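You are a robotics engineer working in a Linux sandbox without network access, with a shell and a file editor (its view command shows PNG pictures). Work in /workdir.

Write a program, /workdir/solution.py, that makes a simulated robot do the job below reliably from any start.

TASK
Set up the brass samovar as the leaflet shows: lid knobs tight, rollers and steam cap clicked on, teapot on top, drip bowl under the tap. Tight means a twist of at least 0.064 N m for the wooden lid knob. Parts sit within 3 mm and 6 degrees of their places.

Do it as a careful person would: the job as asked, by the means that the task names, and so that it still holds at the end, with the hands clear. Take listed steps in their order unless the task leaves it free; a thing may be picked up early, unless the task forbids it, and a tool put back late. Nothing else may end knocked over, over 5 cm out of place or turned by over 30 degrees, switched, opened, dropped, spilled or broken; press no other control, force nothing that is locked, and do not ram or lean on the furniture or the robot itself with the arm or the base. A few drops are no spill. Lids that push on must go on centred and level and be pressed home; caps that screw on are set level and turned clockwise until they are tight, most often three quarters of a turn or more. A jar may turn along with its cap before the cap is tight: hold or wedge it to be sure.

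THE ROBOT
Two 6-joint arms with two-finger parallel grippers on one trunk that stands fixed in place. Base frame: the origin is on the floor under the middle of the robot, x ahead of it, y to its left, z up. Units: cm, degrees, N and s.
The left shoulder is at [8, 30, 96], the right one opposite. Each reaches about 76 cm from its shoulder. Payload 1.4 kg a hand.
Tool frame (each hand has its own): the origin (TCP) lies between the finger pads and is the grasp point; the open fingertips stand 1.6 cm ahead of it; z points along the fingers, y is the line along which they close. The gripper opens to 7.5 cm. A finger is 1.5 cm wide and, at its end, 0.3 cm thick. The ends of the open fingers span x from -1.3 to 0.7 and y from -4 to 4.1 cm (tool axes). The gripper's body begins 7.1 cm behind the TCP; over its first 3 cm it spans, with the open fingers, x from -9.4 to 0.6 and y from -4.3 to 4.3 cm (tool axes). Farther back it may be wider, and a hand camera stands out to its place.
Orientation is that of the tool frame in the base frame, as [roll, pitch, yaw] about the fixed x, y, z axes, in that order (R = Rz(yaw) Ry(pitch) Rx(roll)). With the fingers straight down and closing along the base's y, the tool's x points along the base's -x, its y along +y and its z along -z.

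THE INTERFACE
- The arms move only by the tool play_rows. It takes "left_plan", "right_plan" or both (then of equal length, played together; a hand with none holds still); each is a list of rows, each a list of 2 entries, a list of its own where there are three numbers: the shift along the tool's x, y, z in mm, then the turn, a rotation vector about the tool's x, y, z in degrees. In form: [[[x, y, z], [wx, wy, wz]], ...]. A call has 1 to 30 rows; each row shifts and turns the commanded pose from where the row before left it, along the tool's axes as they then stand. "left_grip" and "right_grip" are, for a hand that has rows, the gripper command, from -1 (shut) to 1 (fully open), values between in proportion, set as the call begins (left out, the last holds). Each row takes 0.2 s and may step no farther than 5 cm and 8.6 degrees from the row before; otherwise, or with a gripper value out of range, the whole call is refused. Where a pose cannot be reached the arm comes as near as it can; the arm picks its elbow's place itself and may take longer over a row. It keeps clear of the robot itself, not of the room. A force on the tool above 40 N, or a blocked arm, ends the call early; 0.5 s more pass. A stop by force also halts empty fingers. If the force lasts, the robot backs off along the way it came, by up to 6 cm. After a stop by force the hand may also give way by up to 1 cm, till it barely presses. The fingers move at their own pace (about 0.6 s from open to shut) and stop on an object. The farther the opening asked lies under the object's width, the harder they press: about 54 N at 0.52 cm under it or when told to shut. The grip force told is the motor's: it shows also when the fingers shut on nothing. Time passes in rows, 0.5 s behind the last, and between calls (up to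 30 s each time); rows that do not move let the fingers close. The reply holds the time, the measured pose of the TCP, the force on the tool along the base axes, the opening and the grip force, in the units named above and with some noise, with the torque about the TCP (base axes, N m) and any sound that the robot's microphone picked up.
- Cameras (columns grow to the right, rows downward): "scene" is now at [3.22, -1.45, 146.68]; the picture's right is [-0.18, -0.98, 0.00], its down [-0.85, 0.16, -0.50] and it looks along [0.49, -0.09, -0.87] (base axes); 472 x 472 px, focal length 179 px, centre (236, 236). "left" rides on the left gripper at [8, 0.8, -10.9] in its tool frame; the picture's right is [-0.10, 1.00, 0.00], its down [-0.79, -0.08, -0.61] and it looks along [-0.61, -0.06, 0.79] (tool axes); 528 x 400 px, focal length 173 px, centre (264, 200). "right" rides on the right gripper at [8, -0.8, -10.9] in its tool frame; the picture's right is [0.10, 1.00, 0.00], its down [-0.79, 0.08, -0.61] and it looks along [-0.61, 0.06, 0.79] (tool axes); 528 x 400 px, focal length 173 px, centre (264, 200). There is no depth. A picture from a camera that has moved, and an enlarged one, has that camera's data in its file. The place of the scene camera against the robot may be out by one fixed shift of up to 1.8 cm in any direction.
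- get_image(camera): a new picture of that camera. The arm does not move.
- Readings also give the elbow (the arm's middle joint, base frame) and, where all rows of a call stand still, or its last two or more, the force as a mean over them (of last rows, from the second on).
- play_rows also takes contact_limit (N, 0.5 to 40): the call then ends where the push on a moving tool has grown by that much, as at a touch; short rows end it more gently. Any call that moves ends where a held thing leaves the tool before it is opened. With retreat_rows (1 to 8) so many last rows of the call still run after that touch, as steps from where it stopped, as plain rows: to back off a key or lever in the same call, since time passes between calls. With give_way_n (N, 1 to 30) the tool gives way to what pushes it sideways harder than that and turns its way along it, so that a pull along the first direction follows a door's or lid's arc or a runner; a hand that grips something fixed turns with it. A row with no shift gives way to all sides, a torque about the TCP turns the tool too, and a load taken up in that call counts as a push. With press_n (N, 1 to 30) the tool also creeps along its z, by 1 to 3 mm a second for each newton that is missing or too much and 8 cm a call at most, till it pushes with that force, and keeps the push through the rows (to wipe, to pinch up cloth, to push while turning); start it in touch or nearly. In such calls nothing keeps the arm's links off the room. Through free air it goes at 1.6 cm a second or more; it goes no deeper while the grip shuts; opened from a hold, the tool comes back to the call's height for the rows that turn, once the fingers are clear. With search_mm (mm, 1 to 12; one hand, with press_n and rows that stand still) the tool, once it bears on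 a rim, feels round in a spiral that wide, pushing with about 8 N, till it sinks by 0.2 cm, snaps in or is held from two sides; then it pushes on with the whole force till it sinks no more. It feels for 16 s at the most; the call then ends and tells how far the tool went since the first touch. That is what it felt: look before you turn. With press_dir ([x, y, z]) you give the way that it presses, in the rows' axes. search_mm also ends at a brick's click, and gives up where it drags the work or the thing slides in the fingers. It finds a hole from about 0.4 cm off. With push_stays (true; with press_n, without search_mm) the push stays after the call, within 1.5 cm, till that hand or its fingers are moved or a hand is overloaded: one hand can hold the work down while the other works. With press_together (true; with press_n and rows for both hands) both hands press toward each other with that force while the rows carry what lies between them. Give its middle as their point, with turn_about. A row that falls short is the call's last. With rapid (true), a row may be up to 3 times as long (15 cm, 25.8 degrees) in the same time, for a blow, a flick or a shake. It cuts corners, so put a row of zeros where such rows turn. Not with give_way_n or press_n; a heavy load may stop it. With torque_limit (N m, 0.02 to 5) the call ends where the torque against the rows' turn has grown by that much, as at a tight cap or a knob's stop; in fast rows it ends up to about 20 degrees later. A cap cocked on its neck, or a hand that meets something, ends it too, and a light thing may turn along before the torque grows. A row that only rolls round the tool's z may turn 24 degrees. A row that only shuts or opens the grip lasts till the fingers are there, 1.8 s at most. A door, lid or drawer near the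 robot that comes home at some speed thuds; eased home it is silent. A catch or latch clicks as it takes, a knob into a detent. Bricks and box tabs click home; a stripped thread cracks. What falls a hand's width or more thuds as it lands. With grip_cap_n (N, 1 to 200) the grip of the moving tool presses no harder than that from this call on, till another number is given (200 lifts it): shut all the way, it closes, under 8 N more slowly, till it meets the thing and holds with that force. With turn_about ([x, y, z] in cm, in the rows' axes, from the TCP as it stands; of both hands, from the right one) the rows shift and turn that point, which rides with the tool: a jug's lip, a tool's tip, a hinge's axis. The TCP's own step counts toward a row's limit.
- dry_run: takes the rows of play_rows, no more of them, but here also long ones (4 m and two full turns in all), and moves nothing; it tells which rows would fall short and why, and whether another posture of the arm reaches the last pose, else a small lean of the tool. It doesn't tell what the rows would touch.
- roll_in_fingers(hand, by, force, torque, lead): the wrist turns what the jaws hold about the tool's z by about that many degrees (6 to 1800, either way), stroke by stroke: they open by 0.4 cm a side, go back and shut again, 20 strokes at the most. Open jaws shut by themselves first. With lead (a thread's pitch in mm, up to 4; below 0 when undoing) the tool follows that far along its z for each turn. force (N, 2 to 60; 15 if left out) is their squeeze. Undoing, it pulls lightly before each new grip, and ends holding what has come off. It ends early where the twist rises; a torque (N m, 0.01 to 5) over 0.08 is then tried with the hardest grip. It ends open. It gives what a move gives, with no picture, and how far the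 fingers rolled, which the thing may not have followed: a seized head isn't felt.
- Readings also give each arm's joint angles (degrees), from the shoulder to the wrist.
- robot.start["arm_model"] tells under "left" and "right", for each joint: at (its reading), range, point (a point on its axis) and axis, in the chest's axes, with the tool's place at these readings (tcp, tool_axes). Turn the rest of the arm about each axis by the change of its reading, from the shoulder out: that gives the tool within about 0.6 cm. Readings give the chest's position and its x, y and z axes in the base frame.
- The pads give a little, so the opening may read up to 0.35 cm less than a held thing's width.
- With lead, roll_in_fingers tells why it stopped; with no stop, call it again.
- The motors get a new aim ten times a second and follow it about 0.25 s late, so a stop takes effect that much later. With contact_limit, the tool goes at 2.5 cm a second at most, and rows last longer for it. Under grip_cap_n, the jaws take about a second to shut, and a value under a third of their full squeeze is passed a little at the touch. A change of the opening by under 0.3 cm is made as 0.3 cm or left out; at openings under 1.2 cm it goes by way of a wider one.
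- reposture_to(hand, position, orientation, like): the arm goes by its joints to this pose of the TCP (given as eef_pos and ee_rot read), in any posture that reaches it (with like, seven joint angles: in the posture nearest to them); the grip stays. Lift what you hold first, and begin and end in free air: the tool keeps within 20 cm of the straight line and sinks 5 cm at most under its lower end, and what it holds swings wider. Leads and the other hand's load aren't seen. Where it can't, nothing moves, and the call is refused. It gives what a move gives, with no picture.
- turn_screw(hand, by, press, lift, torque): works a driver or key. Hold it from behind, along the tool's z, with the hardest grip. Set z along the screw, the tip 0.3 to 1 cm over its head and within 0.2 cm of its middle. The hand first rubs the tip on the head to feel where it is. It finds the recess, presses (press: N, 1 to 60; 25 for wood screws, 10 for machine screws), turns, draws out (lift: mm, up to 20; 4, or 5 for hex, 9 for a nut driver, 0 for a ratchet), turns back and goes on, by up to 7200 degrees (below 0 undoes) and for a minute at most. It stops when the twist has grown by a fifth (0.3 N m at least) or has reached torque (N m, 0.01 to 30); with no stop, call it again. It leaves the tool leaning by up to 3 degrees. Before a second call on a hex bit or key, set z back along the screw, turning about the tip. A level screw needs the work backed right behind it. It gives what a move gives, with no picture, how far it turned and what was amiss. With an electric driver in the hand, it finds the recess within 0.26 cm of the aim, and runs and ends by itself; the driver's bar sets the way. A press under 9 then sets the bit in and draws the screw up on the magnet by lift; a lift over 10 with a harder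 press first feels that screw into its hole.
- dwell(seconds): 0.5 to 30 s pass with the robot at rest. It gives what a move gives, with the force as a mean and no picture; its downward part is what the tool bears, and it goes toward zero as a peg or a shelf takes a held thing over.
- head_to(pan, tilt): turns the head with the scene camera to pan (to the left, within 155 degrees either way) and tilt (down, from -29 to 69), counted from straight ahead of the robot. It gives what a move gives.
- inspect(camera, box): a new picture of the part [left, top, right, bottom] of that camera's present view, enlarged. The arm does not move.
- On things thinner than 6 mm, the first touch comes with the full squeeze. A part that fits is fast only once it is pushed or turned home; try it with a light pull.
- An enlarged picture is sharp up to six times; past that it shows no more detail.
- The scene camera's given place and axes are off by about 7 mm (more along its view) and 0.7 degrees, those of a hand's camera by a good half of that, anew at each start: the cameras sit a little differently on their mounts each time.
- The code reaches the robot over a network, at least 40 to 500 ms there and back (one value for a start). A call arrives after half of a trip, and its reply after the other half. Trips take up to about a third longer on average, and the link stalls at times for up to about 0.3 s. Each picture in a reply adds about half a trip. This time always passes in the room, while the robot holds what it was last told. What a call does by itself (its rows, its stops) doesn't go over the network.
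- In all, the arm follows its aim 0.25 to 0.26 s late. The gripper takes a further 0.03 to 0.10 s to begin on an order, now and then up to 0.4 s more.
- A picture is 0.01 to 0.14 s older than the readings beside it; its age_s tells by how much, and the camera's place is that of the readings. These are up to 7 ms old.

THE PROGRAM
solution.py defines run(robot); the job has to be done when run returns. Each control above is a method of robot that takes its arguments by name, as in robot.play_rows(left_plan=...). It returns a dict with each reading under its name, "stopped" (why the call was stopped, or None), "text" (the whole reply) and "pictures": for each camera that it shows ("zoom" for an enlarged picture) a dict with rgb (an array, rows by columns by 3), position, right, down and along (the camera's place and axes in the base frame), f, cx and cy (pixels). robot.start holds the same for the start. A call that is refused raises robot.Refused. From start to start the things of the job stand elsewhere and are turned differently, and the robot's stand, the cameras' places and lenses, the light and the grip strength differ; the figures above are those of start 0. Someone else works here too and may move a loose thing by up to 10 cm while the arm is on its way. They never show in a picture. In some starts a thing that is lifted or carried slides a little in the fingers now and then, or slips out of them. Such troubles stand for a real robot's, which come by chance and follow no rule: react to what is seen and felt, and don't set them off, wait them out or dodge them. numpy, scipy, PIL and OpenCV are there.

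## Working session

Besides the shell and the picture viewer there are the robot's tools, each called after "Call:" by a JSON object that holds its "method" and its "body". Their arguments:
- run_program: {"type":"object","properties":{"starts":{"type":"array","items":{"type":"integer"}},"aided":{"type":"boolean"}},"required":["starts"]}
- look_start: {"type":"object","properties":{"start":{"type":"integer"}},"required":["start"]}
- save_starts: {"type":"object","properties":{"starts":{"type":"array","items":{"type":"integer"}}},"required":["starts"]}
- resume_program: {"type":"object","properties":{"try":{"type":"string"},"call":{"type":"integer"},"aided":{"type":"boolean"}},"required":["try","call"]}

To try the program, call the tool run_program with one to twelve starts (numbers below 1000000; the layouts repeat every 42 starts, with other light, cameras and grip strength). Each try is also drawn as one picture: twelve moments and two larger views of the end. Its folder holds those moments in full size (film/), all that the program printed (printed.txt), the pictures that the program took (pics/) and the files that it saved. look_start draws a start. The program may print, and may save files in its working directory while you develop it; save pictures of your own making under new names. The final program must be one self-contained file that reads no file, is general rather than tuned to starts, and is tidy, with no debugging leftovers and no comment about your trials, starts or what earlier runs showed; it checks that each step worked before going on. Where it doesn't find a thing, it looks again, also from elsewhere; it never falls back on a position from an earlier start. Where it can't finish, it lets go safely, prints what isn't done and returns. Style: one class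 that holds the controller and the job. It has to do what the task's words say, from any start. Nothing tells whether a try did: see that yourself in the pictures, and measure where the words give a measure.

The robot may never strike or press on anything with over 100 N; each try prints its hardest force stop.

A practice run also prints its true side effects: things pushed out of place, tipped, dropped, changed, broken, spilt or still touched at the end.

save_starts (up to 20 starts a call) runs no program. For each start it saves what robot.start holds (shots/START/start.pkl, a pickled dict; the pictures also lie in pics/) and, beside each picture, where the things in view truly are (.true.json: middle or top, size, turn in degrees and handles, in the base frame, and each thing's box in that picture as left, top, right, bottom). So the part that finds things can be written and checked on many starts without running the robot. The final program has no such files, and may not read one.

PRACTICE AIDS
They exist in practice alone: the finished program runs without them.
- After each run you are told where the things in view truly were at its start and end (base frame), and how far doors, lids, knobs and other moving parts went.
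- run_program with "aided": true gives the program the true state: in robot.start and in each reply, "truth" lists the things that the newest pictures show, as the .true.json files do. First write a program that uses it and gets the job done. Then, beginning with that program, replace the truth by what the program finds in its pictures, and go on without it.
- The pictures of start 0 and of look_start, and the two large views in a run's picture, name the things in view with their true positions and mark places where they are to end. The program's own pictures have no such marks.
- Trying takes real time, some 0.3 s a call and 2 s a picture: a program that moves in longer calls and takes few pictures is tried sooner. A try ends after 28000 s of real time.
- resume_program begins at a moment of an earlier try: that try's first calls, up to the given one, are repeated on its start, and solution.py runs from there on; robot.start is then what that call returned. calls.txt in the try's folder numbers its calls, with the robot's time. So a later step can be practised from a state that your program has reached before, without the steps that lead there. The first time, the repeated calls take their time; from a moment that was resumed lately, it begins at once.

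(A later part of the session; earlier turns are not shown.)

```bash
cd /workdir && cat src/f_head.py src/k_job.py
```

```text
# ---------------------------------------------------------------- the controller and the job

class Failed(Exception):
    """A step did not work out."""


class Missing(Failed):
    """A part is nowhere to be seen."""


class Seat:
    """The place of a part on its carrier.

    rims are the heights over that place at which the part enters something. A way is the offsets that
    it passes on coming there. A part stands proud until it is fixed, and is guided if the seat centres it.
    The limits are those of its misfit. Setting it shakes some kinds of parts that were set before.
    askew are other turns at which it may go in, to be turned to its place afterwards.
    """

    def __init__(self, name, kind, carrier, T, rims, fixing=None, ways=None, guided=True, shakes=(), askew=()):
        self.name, self.kind, self.carrier, self.T, self.rims, self.fixing = name, kind, carrier, T, rims, fixing
        self.ways = np.array(ways or [[Z * (rims[0] + 1.5)]])
        self.guided, self.shakes, self.askew = guided, shakes, askew
        self.proud = {'screw': 0.27, 'click': 0.1, None: 0.0}[fixing]
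        self.limits = np.array([0.5, 0.5, 12] if fixing else [0.35 if guided else 0.22, 0.24, 4.5])


LIFT, HOVER, CLICK_FORCE, TIGHT_DRAG, THREAD, MISTURN, TRIES = 4.0, 0.6, 26, 0.6, 1080, 3, 20
UNDER_TAP = [1.8 * Z - np.outer(np.linspace(5, 0, 5), turn(Z * yaw)[0]) for yaw in (0, -45, 45, -90, 90)]
SEATS = [Seat('left roller', ROLLER, None, pose((-3.15, 9.4, 15), turn(Y * 90)), [1.0], 'click'),
         Seat('right roller', ROLLER, None, pose((-3.15, -9.4, 15), turn(Y * 90)), [1.0], 'click'),
         Seat('tap key', KEY, None, pose((-9.82, 0, 7.6)), [2.1], askew=(-55, -28, 28, 55)),
         Seat('ring lid', LID, None, pose((0, 0, 16.6)), [3.5, 0.65], askew=(-56, -28, 28, 56)),
         Seat('left knob', KNOB, LID, pose((0, 4.61, 1.08)), [1.0], 'screw'),
         Seat('right knob', KNOB, LID, pose((0, -4.61, 1.08)), [1.0], 'screw'),
         Seat('steam cap', STEAM_CAP, LID, pose((-4.63, 0, 1.08)), [0.8], 'click', shakes=(LID, KEY)),
         Seat('flue cap', FLUE_CAP, None, pose((0, 0, 20.04)), [0.6]),
         Seat('crown', CROWN, LID, pose((0, 0, 1.15)), [3.75, 1.3], shakes=(LID,)),
         Seat('teapot', TEAPOT, CROWN, pose((0, 0, 5.34)), [0.7], guided=False),
         Seat('teapot lid', TEAPOT_LID, TEAPOT, pose((0, 0, 6.2)), [0.6], shakes=(TEAPOT,)),
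         Seat('drip bowl', BOWL, None, pose((-12.9, 0, 0)), [0.0], ways=UNDER_TAP, guided=False,
              shakes=(KEY, TEAPOT, TEAPOT_LID))]


class SamovarJob:
    """Holds what is known of the robot and the table, and does the job.

    fallen are the kinds of parts that may lie in odd ways. begun are the seats to which a part has been
    brought, and fixed those on which one has clicked or been put on its thread.
    """

    def __init__(self, robot):
        self.robot = robot
        self.arms = Arm('left'), Arm('right')
        self.head = Frame(np.eye(4), parent=Frame(np.eye(4)))
        self.fixtures, self.boards, self.parts, self.refuted, self.casts, self.heard = [], [], [], [], {}, ''
        self.fallen, self.begun, self.fixed = set(), set(), set()
        self.take(robot.start)
        self.first_readings = {arm: arm.readings for arm in self.arms}

    def other(self, arm):
        return self.arms[arm is self.arms[0]]

    # ------------------------------------------------------------ handling parts

    def hover(self, arm, tool, opening, height=LIFT):
        """Takes an empty hand over a pose, with the other out of the way."""
        self.park(self.other(arm))
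        self.travel(arm, shifted(tool, height * Z), opening)
        self.register(arm)

    def sight(self, arm, part):
        """Fits a loose part and the hand near it to a new picture."""
        picture = self.picture(arm, part.middle, part.shape.reach + 1.5)
        view, start = picture.cut(part.middle, 2 * part.shape.reach + 3, [part]), part.T
        search([view], part, self.resting_doubt(part, 0.2, 3), (0.15, 0.08), 800)
        if view.score(part) < 0.3:
            self.recognise([picture], part)
            start = part.T
        self.observe([picture], {part: self.resting_doubt(part, 0.15, 4)}, (0.12, 0.08, 0.05), {part: start})
        if view.score(part) < 0.22:
            self.refute(part)
        return picture

    def pick(self, arm, part, hold, tool):
        """Takes a loose part and lifts it, unless it lies otherwise than was thought; tells whether it did."""
        kind = part.kind
        grip, planned = kind.grips[hold], tool @ inv(kind.tools[hold])
        part.setbacks[self.arms.index(arm), hold] += 0.4
        self.hover(arm, tool, grip.opening)
        for height in (2, 0.1):
            self.sight(arm, part)
            part.T = kind.nearest(part.T, planned)
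            if norm(apply(part.T, grip.middle) - apply(planned, grip.middle)) > 1 or norm(rotvec(part.T @ inv(planned))) > 15:
                part.examined = False
                self.back_off(arm, 2 * Z)
                return False
            self.follow(arm, [arm.reach(shifted(part.T @ kind.tools[hold], height * Z))], 0.8)
        self.settle(arm, part.T @ kind.tools[hold], within=0.18)
        self.lower(arm, shifted(part.T @ kind.tools[hold], -grip.sink * Z), Z)
        self.grip(arm, 0)
        part.examined = False
        if abs(arm.width - grip.width) > 0.5 or arm.width < 0.05:
            self.grip(arm, grip.opening)
            if self.aloft(part):
                self.refute(part)
            raise Failed(f'the fingers missed the {kind.name}')
        part.attach(arm.hand)
        part.T[1, 3] -= apply(part.T, grip.middle)[1]
        arm.held, arm.grasp, arm.chances = part, grip, 2
        self.withdraw(arm)
        self.check_hold(arm)
        return True

    def lose(self, arm):
        """Takes note that the held part has slipped out."""
        self.fallen.add(arm.held.kind)
        self.forget(arm.held)
        arm.held = None

    def hold_doubt(self, arm, scale=1.0):
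        """How far a held part's pose may be off: it slides on the pads and swings between them."""
        A = inv(adjoint(arm.held.T)) @ adjoint(pose(Z * arm.grasp.depth))
        return A @ np.diag((scale * np.array([0.2, 0.06, 0.2, 3, 5, 3])) ** 2) @ A.T

    def check_hold(self, arm):
        """Sees how the part lies in the fingers."""
        part = arm.held
        if arm.width < 0.05:
            self.lose(arm)
            raise Failed(f'the {part.kind.name} has slipped out')
        view = self.picture(arm, part.middle, part.shape.reach + 1.5).cut(part.middle, 2 * part.shape.reach + 3, [part])
        seek([view], part, self.hold_doubt(arm), -0.03)
        seek([view], part, self.hold_doubt(arm, 2.5))
        return view

    def carry(self, arm, choose):
        """Takes the held part to the start of a way to a place, both chosen anew if it slides; returns the two."""
        part = arm.held
        for _ in range(3):
            (place, way), before = choose(), part.T
            self.travel(arm, shifted(place, way[0]) @ inv(part.T))
            self.register(arm)
            self.check_hold(arm)
            if norm(rotvec(part.kind.nearest(part.T, before) @ inv(before))) < 6:
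                break
        return place, way

    def release(self, arm):
        """Lets go of the held part and backs off."""
        arm.held.attach(None)
        arm.held = None
        self.bear(arm)
        self.grip(arm, arm.grasp.opening)
        self.withdraw(arm)

    def put_down(self, arm, stop=None):
        """Stands the held part on the table, at the stop if one is given."""
        part, way = arm.held, [LIFT * Z]
        stop, _ = self.carry(arm, lambda: (self.easy_stop(arm), way) if stop is None else self.best_twin(arm, [(stop, way, 0)]))
        tip = apply(part.T, part.shape.middle)
        self.settle(arm, shifted(stop, 0.6 * Z) @ inv(part.T), tip)
        self.lower(arm, shifted(stop, -0.15 * Z) @ inv(part.T), tip)
        self.release(arm)

    def fetch(self, part, seat=None):
        """Brings a loose part into a hand, one that can set it on the seat if that is given, and returns that arm."""
        self.uncover(part)
        for _ in range(6):
            if not part.examined:
                self.examine(part)
            cost, arm, hold, tool, stop = self.plan(part, seat)
            if not np.isfinite(cost):
                self.make_room(part)
            elif self.pick(arm, part, hold, tool):
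                if stop is None:
                    return arm
                self.put_down(arm, stop)
        raise Failed(f'no grip gets hold of the {part.kind.name}')

    def make_room(self, part):
        """Moves a part from where no way leads on; if no grip reaches it, the nearest part that may be in the way."""
        tree = cKDTree(apply(part.T, part.shape.surface))
        gaps = {other: tree.query(apply(other.T, other.shape.surface))[0].min() for other in self.parts if not other.parent}
        for other in sorted(gaps, key=gaps.get):
            if gaps[other] < 10 and np.isfinite(self.plan(other)[0]):
                return self.put_down(self.fetch(other))
        part.examined = False
        raise Failed(f'no grip reaches the {part.kind.name}')

    def covers(self, part):
        return [other for other in self.parts if other.parent is part and not other.seat.fixing]

    def uncover(self, part):
        """Takes off what stands loosely on a part, and puts it down."""
        for cover in self.covers(part):
            cover.unset()
            self.put_down(self.fetch(cover))

    # ------------------------------------------------------------ setting parts

    def watch(self, arm, seat):
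        """Measures the held part against its seat, from its own hand and from the other."""
        part, carrier = arm.held, self.carrier(seat)
        pictures = self.views((part.middle + apply(self.goal(seat), part.shape.middle)) / 2, part.shape.reach + 2.5, 2)
        free = {part: self.hold_doubt(arm, 0.7)}
        if carrier is not self.samovar:
            free[carrier] = [0.05, 0.05, 0.03, 0.3, 0.3, 1]
        self.observe(pictures, free)
        if seek(pictures, part, self.hold_doubt(arm, 2.5)):
            self.observe(pictures, free)
        return pictures

    def present(self, arm, seat):
        """Brings the held part along a way to its seat, with the other hand looking on if there is room."""
        part, other = arm.held, self.other(arm)
        place, way = self.carry(arm, lambda: self.best_twin(arm, self.goals(seat)))
        arm.twin = inv(self.goal(seat)) @ place
        probes = apply(part.world, part.shape.surface[::20])
        probes = np.vstack([probes, probes - way[0] + seat.rims[-1] / 2 * Z])
        tool = self.viewpoint(other, probes, (8, 42), (20, 32), part.middle - arm.camera.world[:3, 3],
                              arm.reach(place @ inv(part.T)))
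        if tool is not None:
            self.travel(other, tool, pace=4)
            self.register(other)
        self.watch(arm, seat)
        if len(way) > 1:
            self.follow(arm, [arm.reach(shifted(self.seat_tool(arm, seat, 0)[0], way[-1]))], 1)

    def seat_tool(self, arm, seat, height):
        """The tool's pose that holds the part so high over its seat, and the part's lead in the tool's axes."""
        part = arm.held
        tool = shifted(self.goal(seat) @ arm.twin, height * Z) @ inv(part.T)
        if norm(rotvec(tool @ inv(arm.hand.T))) > 14:
            raise Failed(f'the {seat.name} has slid in the fingers')
        return tool, apply(part.T, part.kind.lead)

    def seat_offset(self, part, seat):
        """How far the part's lead is from its place."""
        return apply(part.world, part.kind.lead) - apply(self.goal(seat), part.kind.lead)

    def misfit(self, part, seat):
        """How far a part is off its seat: sideways and upward in cm, and its tilt in degrees."""
        goal = self.goal(seat)
        tilt, shift = angle_between(part.world[:3, 2], goal[:3, 2]), part.middle - apply(goal, part.shape.middle)
        return np.array([norm(shift[:2]), abs(shift[2]), min(tilt, 180 - tilt) if part.kind.reversible else tilt])

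    def misturn(self, part):
        """By how many degrees a part is turned from its place."""
        period = part.kind.period
        return wrap(heading((inv(self.goal(part.seat)) @ part.world)[:3, 0]), period) if period else 0

    def snapped(self):
        return 'snap' in self.heard or 'click' in self.heard

    def enter(self, arm, seat, rim, stray):
        """Aims the held part, off by the stray, and lowers it past a rim; tells whether it went in."""
        part = arm.held
        leeway = (10, 2, 0.4) if part.kind.reversible else (1.2, 1.2, 1.2 if part.kind.period else 10)
        self.settle(arm, *self.seat_tool(arm, seat, rim + HOVER), 0.35)
        for _ in range(3):
            self.watch(arm, seat)
            astray = norm(self.seat_offset(part, seat) - (rim + HOVER) * Z) > 0.7 or self.misfit(part, seat)[2] > 3
            if astray:
                self.settle(arm, *self.seat_tool(arm, seat, rim + HOVER), 0.35)
            tool, tip = self.seat_tool(arm, seat, rim)
            if not self.aim(arm, shifted(tool, stray), tip, leeway) and not astray:
                break
        height = max(rim - 1, seat.proud - 0.1, 0)
        self.lower(arm, *self.seat_tool(arm, seat, height))
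        offset = self.seat_offset(part, seat)
        return self.snapped() or offset[2] < max(height, seat.proud) + 0.25 and norm(offset[:2]) < 0.5

    def bed(self, arm, seat):
        """Eases a part that has gone in all the way down; tells whether it is seen to be in place."""
        for push in (2, 4, 6):
            if push == 2 and seat.fixing or self.seat_offset(arm.held, seat)[2] > seat.proud + 0.15:
                self.follow(arm, [arm.reach(self.seat_tool(arm, seat, 0)[0])], 0.7, push=-push * Z, lead=0.5, free=False)
        if arm.push.any():
            self.bear(arm, -0.5 * Z)
        self.watch(arm, seat)
        offset = self.seat_offset(arm.held, seat)
        if offset[2] < -0.7:
            raise Failed(f'the {seat.name} does not meet its seat')
        return self.snapped() or norm(offset[:2]) < seat.limits[0] - 0.06 and offset[2] < seat.proud + 0.3

    def insert(self, arm, seat):
        """Brings the held part down to its seat; where it lands on a rim or askew, it is lifted and aimed again."""
        for rim in seat.rims:
            misses = 0
            for _ in range(8):
                if not self.enter(arm, seat, rim, 0.03 * misses * turn(Z * 137 * misses)[0] * seat.guided):
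                    misses += 1
                elif rim != seat.rims[-1] or self.bed(arm, seat):
                    break
            else:
                raise Failed(f'the {seat.name} does not go in')

    def holds_fast(self, arm):
        """Tries the held part with a light pull."""
        height = arm.hand.T[2, 3]
        self.follow(arm, [arm.q - np.eye(6)[1] * 0.9], 0.5, lead=1.3, free=False)
        rise = arm.hand.T[2, 3] - height
        self.follow(arm, [arm.q + np.eye(6)[1] * 1.1 * rise], 0.5, free=False)
        return rise < 0.4

    def click(self, arm, seat):
        """Presses the held part ever harder until it catches."""
        way, strength = self.pressing(arm, arm.q)
        for push in np.arange(4, min(strength, 32) + 0.1, 2):
            if not self.snapped():
                self.bear(arm, push * way)
        self.bear(arm)
        if not self.snapped() and not self.holds_fast(arm):
            raise Failed(f'the {seat.name} does not click')

    def choose_part(self, seat):
        """The part to set next. One that went missing on its way to the seat is looked for there too."""
        if seat in self.begun and self.missing(seat.kind):
            self.begun.remove(seat)
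            self.parts.append(Part(seat.kind, shifted(self.goal(seat), seat.proud * Z)))
        loose = self.loose(seat.kind)
        loose = [part for part in loose if self.aloft(part)] or loose
        return min(loose, key=lambda part: self.plan(part, seat)[0]) if loose[1:] else loose[0]

    def set_part(self, seat):
        """Sets a part on its seat, unless it is found to be fixed there already."""
        arm = next((arm for arm in self.arms if arm.held), None)
        part = arm.held if arm else self.choose_part(seat)
        if not arm and seat in self.fixed and self.aloft(part):
            self.examine(part)
            if (self.misfit(part, seat) < seat.limits).all():
                return part.set(seat, self.carrier(seat))
        arm = arm or self.fetch(part, seat)
        self.begun.add(seat)
        self.heard = ''
        try:
            self.present(arm, seat)
            self.insert(arm, seat)
            if seat.fixing == 'click':
                self.click(arm, seat)
        except Failed:
            if not (arm.held and seat.fixing == 'click' and self.snapped()):
                raise
        if seat.fixing:
            self.fixed.add(seat)
        try:
            self.release(arm)
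        finally:
            part.set(seat, self.carrier(seat))

    # ------------------------------------------------------------ checking parts

    def sits(self, part, slack):
        """Looks at a part that has been let go on its seat, and tells whether it sits right, its turn aside."""
        lid = part.parent if part.seat.fixing else part
        if lid is self.carrier(SEATS[4]) is not self.samovar:
            self.lid_turn(lid)
        else:
            self.track_samovar()
        pictures = self.views(part.middle, part.shape.reach + 2.5)
        self.ground(part, pictures[0])
        free = {part: doubt_about(part, [0.15] * 3, [2, 2, 4]) if self.aloft(part) else self.resting_doubt(part, 0.15, 4)}
        self.observe(pictures, free)
        if seek(pictures, part, doubt_about(part, [0.3] * 3, [4, 4, 15])):
            self.observe(pictures, free)
        seen = any(support > 0.33 and count > 15 for support, count in (picture.support(part) for picture in pictures))
        return seen and (self.misfit(part, part.seat) < slack * part.seat.limits).all()

    def confirm(self, part):
        """Makes sure that a part sits right, by a second look if need be, and turns it to its place."""
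        seat, probes = part.seat, apply(part.world, part.shape.surface[::20])
        screens = [thing for thing in [self.samovar, *self.parts] if thing is not part]
        if all(hidden_by(screens, arm.camera.world[:3, 3], probes).mean() > 0.7 for arm in self.watchers(part.middle)):
            self.look_at(probes, (30, 60), (19, 25))
        for _ in range(6):
            slack = 1.2 if self.covers(part) else 1
            if not self.sits(part, slack) or abs(self.misturn(part)) > slack * MISTURN and part.kind is not LID:
                self.look_at(probes, (30, 60), (19, 25))
                if not self.sits(part, slack):
                    part.unset()
                    raise Failed(f'the {seat.name} does not sit right')
            if abs(self.misturn(part)) < slack * MISTURN:
                part.checked = True
                return
            self.uncover(part)
            self.turn_home(part)
        raise Failed(f'the {seat.name} does not turn to its place')

    def turn_home(self, part):
        """Turns a part toward its place where it stands."""
        kind, angle = part.kind, np.clip(-self.misturn(part), -30, 30)
        moves = np.array([turned(np.eye(4), Z * share * angle, part.world[:3, 3]) for share in np.linspace(0, 1, 9)])
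        grip, self.scene = kind.grips[0], self.obstacles(part)
        costs, tools = self.hold_costs(kind, part.world, [LIFT * Z], [each is grip for each in kind.grips])
        tree = self.obstacles(*(other for other in self.parts if other.carried_by(part)))
        costs += [self.reach_costs(arm, moves[-1] @ poses, np.full(len(poses), grip.opening), [], tree)
                  for arm, poses in zip(self.arms, tools)]
        if not np.isfinite(costs.min()):
            raise Failed(f'there is no room to turn the {kind.name}')
        side, hold = np.unravel_index(costs.argmin(), costs.shape)
        arm, tool = self.arms[side], tools[side, hold]
        self.hover(arm, tool, grip.opening)
        self.settle(arm, shifted(tool, 2 * Z), within=0.5)
        self.follow(arm, [arm.reach(tool)], 0.8)
        self.settle(arm, tool, within=0.18)
        self.grip(arm, 0, 12)
        start = shifted(tool, Z * (arm.hand.T[2, 3] - tool[2, 3]))
        self.sweep_arc(arm, moves @ start)
        beyond = np.clip(angle - rotvec(arm.hand.T @ inv(start))[2], -3, 3)
        if abs(beyond) > 1.2:
            self.sweep_arc(arm, [arm.hand.T, turned(moves[-1] @ start, Z * beyond / 2, part.world[:3, 3])])
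        part.move(moves[-1])
        self.bear(arm)
        self.grip(arm, grip.opening)
        self.back_off(arm, LIFT * Z)

    # ------------------------------------------------------------ screwing

    def lid_turn(self, lid):
        """Measures by how many degrees the lid has turned from its place."""
        self.track_samovar()
        pictures = self.views(lid.middle + Z, 8)
        for extent in (45, 12):
            snap(pictures, lid, grid_moves(lid.world, (0, 0, 0, 0, 0, extent), np.ones(6)), 0.15)
            self.observe(pictures, {lid: [0.03, 0.03, 0.02, 0.2, 0.2, 2]}, (0.15, 0.07))
        return self.misturn(lid)

    def twirl(self, arm, knob, tools, firm):
        """Turns a knob by one stroke, and returns how far it has dragged the hand.

        It runs down in a light grip, which slips before the samovar would rock; then the grip is firm.
        """
        tip, step, last, drag = Z * TURNING.depth, 0, len(tools) - 1, 0.0
        self.settle(arm, tools[0], tip, 0.4)
        self.grip(arm, 0, np.clip(14 + (knob.turned - THREAD) / 80, 14, 20) if firm else 2)
        start, onward = apply(arm.hand.T, tip), unit(np.cross(knob.middle - knob.parent.middle, Z))
        tools = shifted(tools, Z * (start - apply(tools[0], tip))[2])
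        while step < last and drag < TIGHT_DRAG + 0.35:
            if abs(arm.width - TURNING.width) > 0.4:
                knob.checked = False
                raise Failed(f'the fingers lost the {knob.seat.name}')
            onto = min(step + (last if not firm else 3 if drag < 0.4 else 1), last)
            self.sweep_arc(arm, tools[step:onto + 1], push=-0.5 * Z)
            step, drag = onto, firm * (apply(arm.hand.T, tip) - start) @ onward
        knob.turned += 5 * step
        knob.T = shifted(knob.seat.T, Z * knob.seat.proud * max(1 - knob.turned / THREAD, 0))
        if drag > 0.3:
            knob.parent.move(turned(np.eye(4), -Z * np.degrees(drag / 4.6), knob.parent.middle))
            self.bear(arm)
        self.grip(arm, TURNING.opening, 8)
        return step, drag

    def tighten(self, knob):
        """Screws a knob down, stroke by stroke, until it is tight or the lid has to be turned back.

        The joints' friction hides so small a twist as is asked. But a tight knob takes the loose lid along,
        and with it the hand against the arm's springiness; TIGHT_DRAG of that takes well over that twist.
        """
        lid, seat, tight = knob.parent, knob.seat, False
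        before, lid.checked = self.lid_turn(lid), False
        arm, stroke = self.stroke(knob)
        step = len(stroke) // 2

        def tools():
            return shifted(stroke, self.goal(seat)[:3, 3])

        self.hover(arm, tools()[step], TURNING.opening, 2.5)
        self.settle(arm, shifted(tools()[step], 2 * Z), Z * TURNING.depth, 0.6)
        self.follow(arm, [arm.reach(tools()[step])], 0.8)
        for count in range(1600 // (5 * len(stroke))):
            firm = knob.turned > THREAD - 80
            back = tools()[[step, *range(step, -1, -1), 0]]
            self.sweep_arc(arm, [back[0], *shifted(back, 0.55 * Z), shifted(back[-1], 0.2 * Z), back[-1]])
            step, drag = self.twirl(arm, knob, tools(), firm)
            if knob.turned > THREAD - 80 or count % 2:
                after = self.lid_turn(lid)
                tight, before = drag > TIGHT_DRAG and before - after > 7, after
                if tight or abs(after) > 18:
                    break
        self.back_off(arm, 2.5 * Z - 2 * arm.hand.T[:3, 2])
        self.confirm(knob)
        sunk = self.seat_offset(knob, seat)[2] < 0.17
        knob.fast, knob.stalled = tight and (sunk or knob.stalled), tight or knob.stalled
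        if knob.turned > 2 * THREAD and not sunk and not knob.stalled:
            knob.unset()
            self.fixed.discard(seat)
            raise Failed(f'the thread of the {seat.name} does not catch')

    # ------------------------------------------------------------ the job

    def begin(self):
        """Parks the arms, finds what is on the table and learns the errors of arms and cameras."""
        for arm in self.arms:
            arm.camera.T = inv(arm.links(self.first_readings[arm])[6]) @ camera_pose(self.robot.start['pictures'][arm.name])
            self.resync(arm)
            self.follow(arm, [arm.PARKED], 4, 7.5)
        self.take(self.robot.head_to(pan=RANDOM.uniform(-4, 4), tilt=RANDOM.uniform(54, 58)))
        self.head.parent.T = camera_pose(self.robot.get_image(camera='scene')['pictures']['scene'])
        picture = self.mosaic()
        self.find_fixtures(picture)
        for arm in self.arms:
            self.calibrate(arm)
            self.park(arm)
        self.find_parts(picture)

    def seated(self, seat):
        return next((part for part in self.parts if part.seat is seat), None)

    def open_seats(self):
        """The seats, in the leaflet's order, whose parts are yet to be set, checked or tightened."""
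        return [seat for seat in SEATS if not ((part := self.seated(seat)) and part.checked and part.fast)]

    def do_step(self, seat):
        """Sets, checks and tightens a part; the parts that this may shake are to be checked again."""
        if not self.seated(seat):
            self.set_part(seat)
            for part in self.parts:
                part.checked &= part.kind not in seat.shakes
        part = self.seated(seat)
        if not part.checked:
            self.confirm(part)
        if not part.fast:
            self.tighten(part)

    def clear_hand(self, arm, keep=None):
        """Frees a hand from whatever it is at. What it holds is put down, unless it is of the kind to keep."""
        self.resync(arm)
        if arm.held and arm.width < 0.05:
            self.lose(arm)
        if not arm.held and arm.width < 6:
            self.grip(arm, arm.width + 1)
        if self.path_clearance(arm, arm.q[None], self.obstacles())[0] < 1 or self.under_tap(arm):
            self.withdraw(arm, LIFT * Z if arm.held else 2.5 * Z - 1.5 * arm.hand.T[:3, 2])
        if arm.held:
            arm.chances -= 1
            if arm.held.kind is not keep or arm.chances < 0:
                self.put_down(arm)
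        if not arm.held:
            self.park(arm)

    def recover(self, seat):
        """Clears the hands after a step has failed, and looks where things are now."""
        for arm in sorted(self.arms, key=lambda arm: bool(arm.held)):
            self.clear_hand(arm, seat.kind)
        self.track_samovar()
        picture = self.picture(None, self.samovar.middle + 5 * Z, 18)
        for part in self.parts:
            support, count = picture.support(part)
            part.checked &= count < 25 or support > 0.22
        if len(self.parts) < len(KINDS) and not any(arm.held for arm in self.arms):
            self.find_parts(self.mosaic())

    def run(self):
        """Does the job in the leaflet's order, tries again where a step fails, and tells what isn't done."""
        tries, troubled, troubles = Counter(), False, (Failed, self.robot.Refused, ValueError, LookupError, cv2.error)
        while self.open_seats() and tries[seat := self.open_seats()[0]] < TRIES:
            tries[seat] += 1
            try:
                if not self.parts:
                    self.begin()
                elif troubled:
                    self.recover(seat)
                troubled = False
                self.do_step(seat)
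            except troubles as trouble:
                troubled = True
                tries[seat] += 6 * isinstance(trouble, Missing)
                self.report(trouble)
        for arm in sorted(self.arms, key=lambda arm: bool(arm.held)) if self.parts else ():
            try:
                self.clear_hand(arm)
            except troubles as trouble:
                self.report(trouble)
        left = ', '.join(seat.name for seat in self.open_seats())
        print(f'Not done: {left}.' if left else 'The samovar is set up.')

    def report(self, trouble):
        print(f'Trouble: {trouble}.')


def run(robot):
    SamovarJob(robot).run()
```

```bash
cd /workdir && cat src/h_move.py src/i_plan.py
```

```text
    # ------------------------------------------------------------ moving

    def take(self, reply):
        """Takes in the readings of a reply."""
        self.reply = reply
        self.heard += str(reply.get('heard', ''))
        for arm in self.arms:
            # The joints' readings are rounded; those of the tool refine them.
            q = np.delete(reply[f'{arm.name}_joint angles'], 2)
            T, weights = arm.links(q)[6], np.array([2, 2, 2, 0.8, 0.8, 0.8])
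            R = Rotation.from_euler('xyz', reply[f'{arm.name}_ee_rot'], degrees=True).as_matrix()
            error = weights * np.r_[reply[f'{arm.name}_eef_pos'] - T[:3, 3], rotvec(R @ T[:3, :3].T)]
            J = arm.jacobian(q) * weights[:, None]
            arm.moved_to(q + np.linalg.solve(J.T @ J + np.eye(6), J.T @ error))
            arm.opened_to(reply[f'{arm.name}_grip_width'])

    def resync(self, arm):
        """Commands the arm to stay where it is, so that its command is known again."""
        arm.push, arm.bias = np.zeros(3), np.zeros(6)
        arm.command = np.clip(arm.readings, arm.LOW + 0.5, arm.HIGH - 0.5)
        T = arm.links(arm.command)[6]
        self.take(self.robot.reposture_to(
            hand=arm.name, position=T[:3, 3].tolist(), like=np.insert(arm.command, 2, 0).tolist(),
            orientation=Rotation.from_matrix(T[:3, :3]).as_euler('xyz', degrees=True).tolist()))

    def play(self, arm, commands, opening=None, **options):
        """Sends the joint commands as rows of the tool."""
        commands, rows = np.clip(commands, arm.LOW + 0.5, arm.HIGH - 0.5), []
        for a, b in zip([arm.command, *commands], commands):
            step = twist(inv(arm.links(a)[6]) @ arm.links(b)[6])
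            tools = arm.links(np.linspace(a, b, 2 + int(max(norm(step[:3]) / 4.5, norm(step[3:]) / 7.8))))[6]
            rows += [[(10 * T[:3, 3]).tolist(), rotvec(T).tolist()] for T in inv(tools[:-1]) @ tools[1:]]
        if opening is not None:
            options[f'{arm.name}_grip'] = opening / 3.75 - 1
        for k in range(0, len(rows), 30):
            self.take(self.robot.play_rows(**{f'{arm.name}_plan': rows[k:k + 30]}, **options))
            stop, short = self.reply['stopped'], 'out of reach' in self.reply['text']
            fell = 'thud' in str(self.reply.get('heard'))
            if stop and arm.held and 'left the tool' in stop:
                self.lose(arm)
            if stop or short or fell:
                break
        arm.command = commands[-1]
        lags = abs(arm.command - arm.readings).max() > (2.5 if short else 6 + norm(arm.push))
        if stop or short or fell or lags:
            self.resync(arm)
        if stop or fell or lags:
            raise Failed(stop or ('something has fallen' if fell else f'the {arm.name} arm did not get there'))

    def drive(self, arm, path, opening=None, push=0 * Z, lead=1.0, **options):
        """Runs along a path of readings, one to a row, leading each joint that moves by its friction.

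        The command also bears a push (a vector in N), which grows or fades over the first rows.
        """
        ways = np.sign(np.diff(path, axis=0).round(4))
        pushes = arm.push + np.outer(np.minimum(np.arange(len(path)) / min(3, len(ways)), 1), push - arm.push)
        commands = [q + arm.bias + arm.torques(q, force) / arm.STIFFNESS + way * lead * arm.friction(q)
                    for q, force, way in zip(path, pushes, np.vstack([ways[:1], ways]))]
        arm.push = push
        self.play(arm, commands + commands[-1:], opening, **options)
        return ways[-1]

    def follow(self, arm, corners, pace=3.0, opening=None, push=0 * Z, lead=1.0, free=True):
        """Moves through the corners, easing in and out. In free air, what the joints lag goes into their bias."""
        if np.isnan(corners).any():
            raise Failed(f'out of the {arm.name} arm\'s reach')
        path = [arm.readings]
        for corner in corners:
            a = path[-1]
            b = a + (arm.as_readings(corner) - a) * (abs(corner - arm.true_angles(a)) > 0.03)
            step = twist(inv(arm.links(a)[6]) @ arm.links(b)[6])
            size = max(norm(step[:3]) / pace, max(norm(step[3:]), abs(b - a).max()) / (2.2 * pace))
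            share = np.linspace(0, 1, 4 + int(1.4 * size))[1:, None]
            path += list(a + (b - a) * share ** 2 * (3 - 2 * share))
        way = self.drive(arm, np.array(path), opening, push, lead)
        if free and not push.any():
            lag = abs(way) * np.clip(b - arm.readings - way * (1 - lead) * arm.friction(b), -3, 3)
            scatter = np.clip(lag, -0.6, 0.6)
            arm.bias = np.clip(arm.bias + lag - scatter + 0.2 * scatter * (abs(arm.readings - path[0]) > 0.7), -2.5, 2.5)

    def sweep_arc(self, arm, tools, push=0 * Z):
        """Takes the tool through closely spaced poses, one to a row."""
        corners = arm.reach(np.array(tools))
        if np.isnan(corners).any():
            raise Failed(f'out of the {arm.name} arm\'s reach')
        self.drive(arm, np.array([arm.as_readings(q) for q in corners]), push=push)

    def bear(self, arm, push=0 * Z):
        """Stays in place and pushes with this force."""
        self.follow(arm, [arm.q], 1.5, push=push, free=False)

    def back_off(self, arm, *shifts):
        """Moves the hand away by the shifts, or by as much of them as is in reach."""
        for share, bend, pull in itertools.product((1, 0.7, 0.4), (38, 0), (0, 0.5, 1)):
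            inward = pull * unit((arm.shoulder - arm.hand.T[:3, 3]) * [1, 1, 0])
            corners = np.array([arm.reach(shifted(arm.hand.T, share * shift + inward)) for shift in shifts])
            if arm.room(corners).min() > 1 and corners[:, 2].min() > bend:
                return self.follow(arm, corners, 1.5)
        raise Failed(f'the {arm.name} hand cannot back off')

    def under_tap(self, arm):
        offset = apply(arm.hand.T, Z) - self.goal(SEATS[-1])[:3, 3]
        return norm(offset[:2]) < 7 and offset[2] < 5.5

    def withdraw(self, arm, shift=LIFT * Z):
        """Backs the hand off by the shift; from under the tap it leaves sideways, by the way with the most room."""
        if not self.under_tap(arm):
            return self.back_off(arm, shift)
        tree, rise = self.obstacles(), max(TABLE_HEIGHT + 4.4 - apply(arm.hand.T, Z)[2], 0) * Z

        def room(shifts):
            path = arm.reach(untwist(np.c_[shifts, 0 * shifts]) @ arm.hand.T)
            gaps = self.path_clearance(arm, path, tree) if arm.room(path).min() > 1 else -9
            return np.min(gaps) + np.mean(gaps)

        self.back_off(arm, rise, max(self.ways(SEATS[-1]) * [1, 1, 0] + rise, key=room)[0])

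    def travel(self, arm, tool, opening=None, pace=3.0):
        """Takes the tool to a pose by a clear way."""
        goal = arm.reach(tool)
        if arm.room(goal) < 0.5:
            raise Failed(f'out of the {arm.name} arm\'s reach')
        if self.apart(arm, goal[None]).min() < 1:
            self.park(self.other(arm))
        self.follow(arm, self.route(arm, goal), pace, opening)

    def park(self, arm):
        """Takes the arm to its side, out of the way and out of the head's view."""
        if abs(arm.q - arm.PARKED).max() > 5:
            self.follow(arm, self.route(arm, arm.PARKED), 4)
            self.resync(arm)

    def grip(self, arm, opening, force=200):
        """Moves the fingers, with the arm at ease lest their jolt set a joint slipping."""
        self.drive(arm, np.tile(arm.readings, (2 if opening else 6, 1)), opening, grip_cap_n=force)

    def correction(self, arm, tool, tip, leeway):
        """The joints' turns after which the shoulder alone lowers the tip (tool axes) to its place.

        They are the wrist's, helped by the elbow only where the wrist can't, and keep the tip near its
        height. leeway tells how many degrees the tool may be off about the base's axes.
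        """
        turns, weights, reluctance = np.zeros(6), 1 / np.r_[0.02, 0.02, 0.02, leeway], np.diag([1e3, 0, 4, 0, 0, 0])
        for _ in range(3):
            T, J = arm.place(arm.q + turns), arm.jacobian(arm.q + turns)
            J[:3] += np.radians(np.cross(J[3:].T, T[:3, :3] @ tip)).T
            error = np.r_[apply(tool, tip) - apply(T, tip), rotvec(tool @ inv(T))]
            turns += np.linalg.lstsq(np.vstack([J * weights[:, None], reluctance]),
                                     np.r_[error * weights, -reluctance @ turns], rcond=None)[0]
        rise = J[2, 2:] @ turns[2:]
        return np.r_[0, (np.clip(rise, -0.25, 0.8) - rise) / J[2, 1], turns[2:]]

    def settle(self, arm, tool, tip=Z, within=0.25):
        """Brings the tip (tool axes) near to its place by all joints."""
        for _ in range(3):
            if norm(apply(tool, tip) - apply(arm.hand.T, tip)) > within or norm(rotvec(tool @ inv(arm.hand.T))) > 1.3:
                self.follow(arm, [arm.reach(tool)], 1, lead=0.9)

    def aim(self, arm, tool, tip, leeway=(1.2, 1.2, 1.2), slack=1.0):
        """Trims the wrist so that the shoulder alone will lower the tip to its place; tells if it had to.

        All joints stick and slip. The fewer of them move, the straighter the last millimetres are.
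        Each joint is led a little harder until it has slipped.
        """
        leads, last = np.full(6, 0.8), np.zeros(6)
        for k in range(7):
            error = self.correction(arm, tool, tip, leeway)
            error *= abs(error) > arm.SLIP * (0.55 + 0.06 * k) * slack
            if not error.any():
                return k > 0
            leads = np.where(error * last > 0, leads + 0.3, np.where(error * last < 0, 0.6, leads))
            last, before = error, arm.readings
            self.follow(arm, [arm.q + error], 1, lead=leads, free=False)
            crept = (arm.readings - before) * (error == 0)
            arm.bias = np.clip(arm.bias - crept * (abs(crept) > 0.2), -2.5, 2.5)
        return True

    def lower(self, arm, tool, tip):
        """Lowers the tip to the height of its place by the shoulder alone, or till it bears lightly on something."""
        for lead in (1, 1.35, 1.7):
            drop = (apply(tool, tip) - apply(arm.hand.T, tip))[2]
            if drop < -0.12:
                self.follow(arm, [arm.q + np.eye(6)[1] * drop / arm.jacobian(arm.q)[2, 1]], 0.5, lead=lead, free=False)

    # ------------------------------------------------------------ planning

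    def obstacles(self, *but):
        """A search tree over the surfaces of all that stands on the table."""
        things = [self.samovar, self.leaflet] + [part for part in self.parts if part not in but
                                                 and not any(part.carried_by(arm.hand) for arm in self.arms)]
        stand = apply(self.boards[0].T, CUTTING_BOARD.surface[CUTTING_BOARD.surface[:, 2] > 1])
        return cKDTree(np.vstack([apply(thing.world, thing.shape.surface) for thing in things] + [stand]))

    def gaps(self, points, radii, tree):
        """How far spheres are from the things, the furniture and the robot's trunk (2 cm at most).

        Fingertips may brush the table and the boards.
        """
        length, half = TABLE_SIZE[0], TABLE_SIZE[1] / 2
        local = apply(inv(self.table.T), points)
        local[..., 1] = abs(local[..., 1])
        gaps = [box_distance(local, (0, 0, -60), (length, half, 0)), box_distance(local, (0, half + 6, -60), (length, 200, 28)),
                box_distance(points, (-8, -42, 0), (18, 42, 89.5)), box_distance(points, (-12, -8, 0), (6, 8, 160))]
        gaps += [box_distance(apply(inv(board.T), points), (*-BOARD_HALF, -9), (*BOARD_HALF, 1)) for board in self.boards]
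        gaps = np.min(gaps, 0) + 0.1
        for chosen in (radii < 1.1, radii >= 1.1):
            if chosen.any():
                found = tree.query(points[:, chosen], distance_upper_bound=radii[chosen].max() + 2)[0]
                gaps[:, chosen] = np.minimum(gaps[:, chosen], found)
        return np.minimum(gaps - radii, 2)

    def clearance(self, arm, q, width, tree):
        """The least gap at each posture: of the fingers, and of the rest of the arm."""
        gaps, count = self.gaps(*arm.spheres(q, width), tree), 2 * len(arm.FINGER_SPHERES)
        return gaps[:, :count].min(1), gaps[:, count:].min(1)

    def apart(self, arm, q, posture=None):
        """How far the arm keeps from the other, as that stands or at the posture, beyond what the robot asks for."""
        other, thinned = self.other(arm), np.r_[0:2 * len(arm.FINGER_SPHERES):4, 2 * len(arm.FINGER_SPHERES) - 1, -29:0]
        points, radii = arm.spheres(q, arm.width)
        centres, sizes = other.spheres((other.q if posture is None else posture)[None], other.width)
        gaps = norm(points[:, thinned, None] - centres[0, thinned], axis=-1) - sizes[thinned] - radii[thinned, None]
        return gaps.min((1, 2)) - 2

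    def path_clearance(self, arm, path, tree):
        """The least gap at each posture, of the arm and what it holds."""
        gaps = *self.clearance(arm, path, arm.width, tree), self.apart(arm, path)
        if arm.held:
            surface, T = arm.held.shape.surface, arm.place(path) @ arm.held.T
            points = surface[::len(surface) // 100 + 1] @ T[:, :3, :3].swapaxes(1, 2) + T[:, None, :3, 3]
            gaps += (self.gaps(points, np.zeros(points.shape[1]), tree).min(1),)
        return np.min(gaps, 0)

    def route(self, arm, goal):
        """The corners of a clear way to the goal's joint angles; ways grow at random from both ends till two meet."""
        tree, ends = self.obstacles(), np.array([arm.q, goal])
        near, margin, ways = self.path_clearance(arm, ends, tree), 1.7, ([ends[:1]], [ends[1:]])

        def clear(a, b):
            path = np.linspace(a, b, int(abs(b - a).max() / 1.5) + 3)
            needed = np.minimum((near - 0.3 + abs(path[:, None] - ends).max(-1) / 12).min(1), margin)
            return all((self.path_clearance(arm, path[k::4], tree) >= needed[k::4]).all() for k in (2, 0, 1, 3) if k < len(path))

        if clear(*ends):
            return [goal]
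        for k in range(1500):
            own, others, margin = ways[k % 2], ways[1 - k % 2], np.interp(k, (150, 700), (1.7, 1.0))
            way = own[RANDOM.integers(len(own))] if k % 3 else own[0]
            toward = way[-1] + (others[0][0] - way[-1]) * max(RANDOM.uniform(-0.3, 0.6), 0)
            shift = (RANDOM.normal(size=3) / 2.5 + Z * RANDOM.random()) * min(6 + k / 10, 16)
            q = arm.reach(shifted(arm.place(toward), shift)) + RANDOM.normal(size=6) * np.r_[0, 0, 0, 1, 1, 2] * min(k / 10, 12)
            if arm.room(q) > 3 and clear(way[-1], q):
                own.append(np.vstack([way, q]))
                rest = min(others, key=lambda other: abs(other[-1] - q).max())
                if clear(q, rest[-1]):
                    corners = list(np.vstack([own[-1], rest[::-1]])[::-1 if k % 2 else 1])
                    for i in range(len(corners) - 2, 0, -1):
                        if clear(corners[i - 1], corners[i + 1]):
                            del corners[i]
                    return corners[1:]
        raise Failed(f'no clear way for the {arm.name} arm')

    def reach_costs(self, arm, tools, widths, offsets, tree, leeway=0.0):
        """The cost of bringing the tool to each of the poses by way of the offsets; infinite where it can't."""
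        q = np.array([arm.reach(shifted(tools, offset)) for offset in [np.zeros(3), *offsets]])
        room = arm.room(q).min(0)
        stretch = np.maximum(56 - np.nan_to_num(q[..., 2]).min(0), 0) / 14
        costs = np.where(room > 6 - 15 * leeway, 3 * np.maximum(1 - room / 20, 0) ** 2 + stretch ** 2, np.inf)
        for k, posture in enumerate(q):
            left = np.isfinite(costs)
            if left.any():
                fingers, rest = self.clearance(arm, posture[left], widths[left], tree)
                tight = np.maximum(1 - fingers / 0.5, 0) ** 2 + 2 * np.maximum(1 - rest / 1.2, 0) ** 2 + 0.5 - rest / 4
                costs[left] += np.where((fingers > -0.03 - leeway) & (rest > -leeway), tight * (0.2 if k else 1), np.inf)
        low = np.maximum(TABLE_HEIGHT + 8 - (tools @ np.r_[8, 0, -10.9, 1])[:, 2], 0)
        lean = np.interp(tools[:, 2, 2], (-1, -0.55, 0.2), (0, 0.22, 4.3))
        return costs + lean + tools[:, 2, 1] ** 2 + low / 4 + np.maximum(low - 4.5, 0)

    def pressing(self, arm, q):
        """The way to press a part home at this posture, and how hard the arm can press that way.

        The push leans to the samovar's foot, lest that tip, and along the fingers where the wrist needs it.
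        """
        tool = arm.place(q)
        down = unit((self.samovar.T[:3, 3] - apply(tool, Z)) * [0.5, 0.5, 1])
        ways = [unit(down + k * tool[:3, 2] * [1, 1, 0]) for k in (0, 0.12, 0.24)]
        way = max(ways, key=lambda way: min(arm.strength(q, way), CLICK_FORCE))
        return way, arm.strength(q, way)

    def weakness(self, arm, tools, costs):
        """The further cost of poses at which the arm may be too weak to make a part click."""
        strengths = [self.pressing(arm, q)[1] if cost < 12 else 0 for q, cost in zip(arm.reach(tools), costs)]
        return np.maximum(CLICK_FORCE - np.array(strengths), 0) / 2

    def hold_costs(self, kind, T, offsets, wanted=True, clicks=False):
        """For each arm and hold of a part at T: the cost, and the tool's pose, of the best of its twins."""
        tools = T @ kind.twins @ kind.tools[:, None]
        surface = apply(T, kind.shape.surface)
        tree = cKDTree(np.vstack([self.scene.data[norm(self.scene.data - T[:3, 3], axis=1) < 35], surface]))
        widths = np.repeat([grip.opening for grip in kind.grips], len(kind.twins)).reshape(tools.shape[:2])
        costs = np.full((2,) + widths.shape, np.inf)
        for arm, cost, chosen in zip(self.arms, costs, np.broadcast_to(wanted, costs.shape[:2])):
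            chosen = chosen[:, None] & (tools[..., 2, 2] < 0.15)
            cost[chosen] = self.reach_costs(arm, tools[chosen], widths[chosen], offsets, tree)
            if clicks:
                cost[chosen] += self.weakness(arm, tools[chosen], cost[chosen])
        return costs.min(2), tools[np.arange(len(tools)), costs.argmin(2)]

    def free_spots(self, part):
        """Places on free and level ground where the part may be put down."""
        x, y = self.samovar.T[:2, 3]
        spots = np.stack(np.meshgrid(np.arange(26, 54.), y + np.arange(-24, 32.), 0), -1).reshape(-1, 3)
        spots[:, 2], reach = self.floor(spots), part.shape.reach
        foot = 0.75 * reach + 1
        free = self.scene.query(spots + Z)[0] - reach
        good = ((self.floor(spots, foot) == self.floor(spots, -foot)) & (free > 1.2)
                & (apply(inv(self.table.T), spots)[:, 0] > reach + 3))
        chosen = []
        for spot in spots[good][np.argsort((0.04 * norm(spots[:, :2] - [38, 0], axis=1) - np.minimum(free, 5))[good])]:
            if all(norm(spot - other) > 9 for other in chosen):
                chosen.append(spot)
        return chosen[:4]

    def stops(self, part):
        """Poses in which the part may be put down for a new grip."""
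        kind, most = part.kind, max(angle_between(part.T[:3, 2], Z) + 15, part.kind.stops[0])
        return [shifted(kind.resting(tilt, yaw), spot) for spot in self.free_spots(part)
                for tilt in kind.stops if tilt <= most for yaw in kind.yaws(tilt, 30)]

    def plan(self, part, seat=None):
        """The next leg of a part's best way to its seat, or anywhere: cost, arm, hold, tool at the start, and the stop or None."""
        kind, lift, self.scene = part.kind, [LIFT * Z], self.obstacles(part)
        start, tools = self.hold_costs(kind, part.T, lift)
        start += np.array([grip.cost for grip in kind.grips]) + part.setbacks
        end = np.min([self.hold_costs(kind, T, way, clicks=seat.fixing == 'click')[0] + cost
                      for T, way, cost in self.goals(seat)], 0) if seat else 0
        totals, stops = [start + end], [None]
        if seat and totals[0].min() > 3.5 and np.isfinite(start.min()):
            stops += self.stops(part)
            middle = np.array([self.hold_costs(kind, T, lift)[0] for T in stops[1:]]).reshape(-1, *start.shape)
            onward = (middle + end).min((1, 2), initial=np.inf) + 3
            second = (middle + onward[:, None, None]).min(0, initial=np.inf)
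            onward = np.minimum(onward, (middle + second).min((1, 2), initial=np.inf) + 3)
            totals += list(start + middle + onward[:, None, None])
        stop, side, hold = np.unravel_index(np.argmin(totals), np.shape(totals))
        return np.min(totals), self.arms[side], hold, tools[side, hold], stops[stop]

    def held_costs(self, arm, poses, offsets):
        """The cost of bringing what the arm holds to each of the poses."""
        widths = np.full(len(poses), arm.grasp.opening)
        return self.reach_costs(arm, poses @ inv(arm.held.T), widths, offsets, self.obstacles(), 0.3)

    def best_twin(self, arm, goals):
        """Of the poses that look like those of the goals, the one to which the held part is best brought, and the way."""
        twins = arm.held.kind.twins
        costs = np.array([self.held_costs(arm, T @ twins, way) + cost for T, way, cost in goals])
        if not np.isfinite(costs.min()):
            arm.chances = 0
            raise Failed(f'the {arm.held.kind.name} lies badly in the fingers')
        goal, twin = np.unravel_index(costs.argmin(), costs.shape)
        return goals[goal][0] @ twins[twin], goals[goal][1]

    def easy_stop(self, arm):
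        """Where the held part is best put down: on free ground, and as nearly at rest as the hand can get it."""
        part, self.scene = arm.held, self.obstacles()
        poses = (spins(np.arange(0, 360, 20))[:, None] @ joint((0, 0, 0), 1, np.arange(90, 230, 4)) @ part.T).reshape(-1, 4, 4)
        tilts = np.degrees(np.arccos(poses[:, 2, 2].clip(-1, 1)))
        lean = np.min([abs(tilts - tilt) + 20 * k for k, tilt in enumerate(part.kind.stops)], 0)
        poses[:, :2, 3] = -poses[:, :2, :3] @ part.shape.middle
        poses[:, 2, 3] = -(poses[:, 2, :3] @ part.shape.surface.T).min(1)
        for rise in (0, 1):
            stops = np.vstack([shifted(poses, spot + rise * Z) for spot in self.free_spots(part)])
            costs = self.held_costs(arm, stops, [LIFT * Z]) + np.resize(lean, len(stops)) / 2
            if np.isfinite(costs.min()):
                return stops[costs.argmin()]
        raise Failed(f'there is no place to put the {part.kind.name} down')

    def stroke(self, knob):
        """The best arm to turn a knob, and the tool's poses along its clockwise stroke, seen from the knob's seat."""
        tree, place, best = self.obstacles(knob), pose(self.goal(knob.seat)[:3, 3]), (np.inf, None, None)
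        outward = unit((knob.middle - knob.parent.middle) * [1, 1, 0])
        for arm, pitch in itertools.product(self.arms, range(30, 75, 5)):
            tools = spins(np.arange(360, 0, -5)) @ TURNING.tool(pitch, 1)
            costs = self.reach_costs(arm, place @ tools, np.full(72, TURNING.opening), [], tree)
            lean, bend = np.nan_to_num(arm.reach(place @ tools)[:, 1:3]).T
            costs += np.maximum(70 - bend, 0) / 30
            for start, length in itertools.product(range(72), (7, 10, 13, 16)):
                steps = np.arange(start, start + length) % 72
                cost = costs[steps].max() + np.ptp(lean[steps]) / 15 + abs(tools[steps, :3, 1] @ outward).min()
                best = min(best, (cost + pitch / 120 + 30 / length, arm, tools[steps]), key=first)
        if not best[1]:
            raise Failed(f'there is no room to turn the {knob.seat.name}')
        return best[1:]

    def carrier(self, seat):
        return next((part for part in self.parts if part.kind is seat.carrier), self.samovar)

    def ways(self, seat):
        return seat.ways @ self.samovar.T[:3, :3].T

    def goal(self, seat):
        """Where a part belongs. The play of those that are stacked is not let add up."""
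        T = self.carrier(seat).world @ seat.T
        if not seat.T[:2, 3].any():
            T[:2, 3] = (T[:2, 3] + self.samovar.T[:2, 3]) / 2
        return pose(T[:3, 3], self.samovar.T[:3, :3]) if seat.kind.period else T

    def goals(self, seat):
        """The poses in which a part may be let go on its seat, each with a way there and a cost."""
        return [(self.goal(seat) @ upright((0, 0, 0), yaw), way, 1.5 * bool(yaw) + abs(yaw) / 40)
                for yaw in (0, *seat.askew) for way in self.ways(seat)]
```

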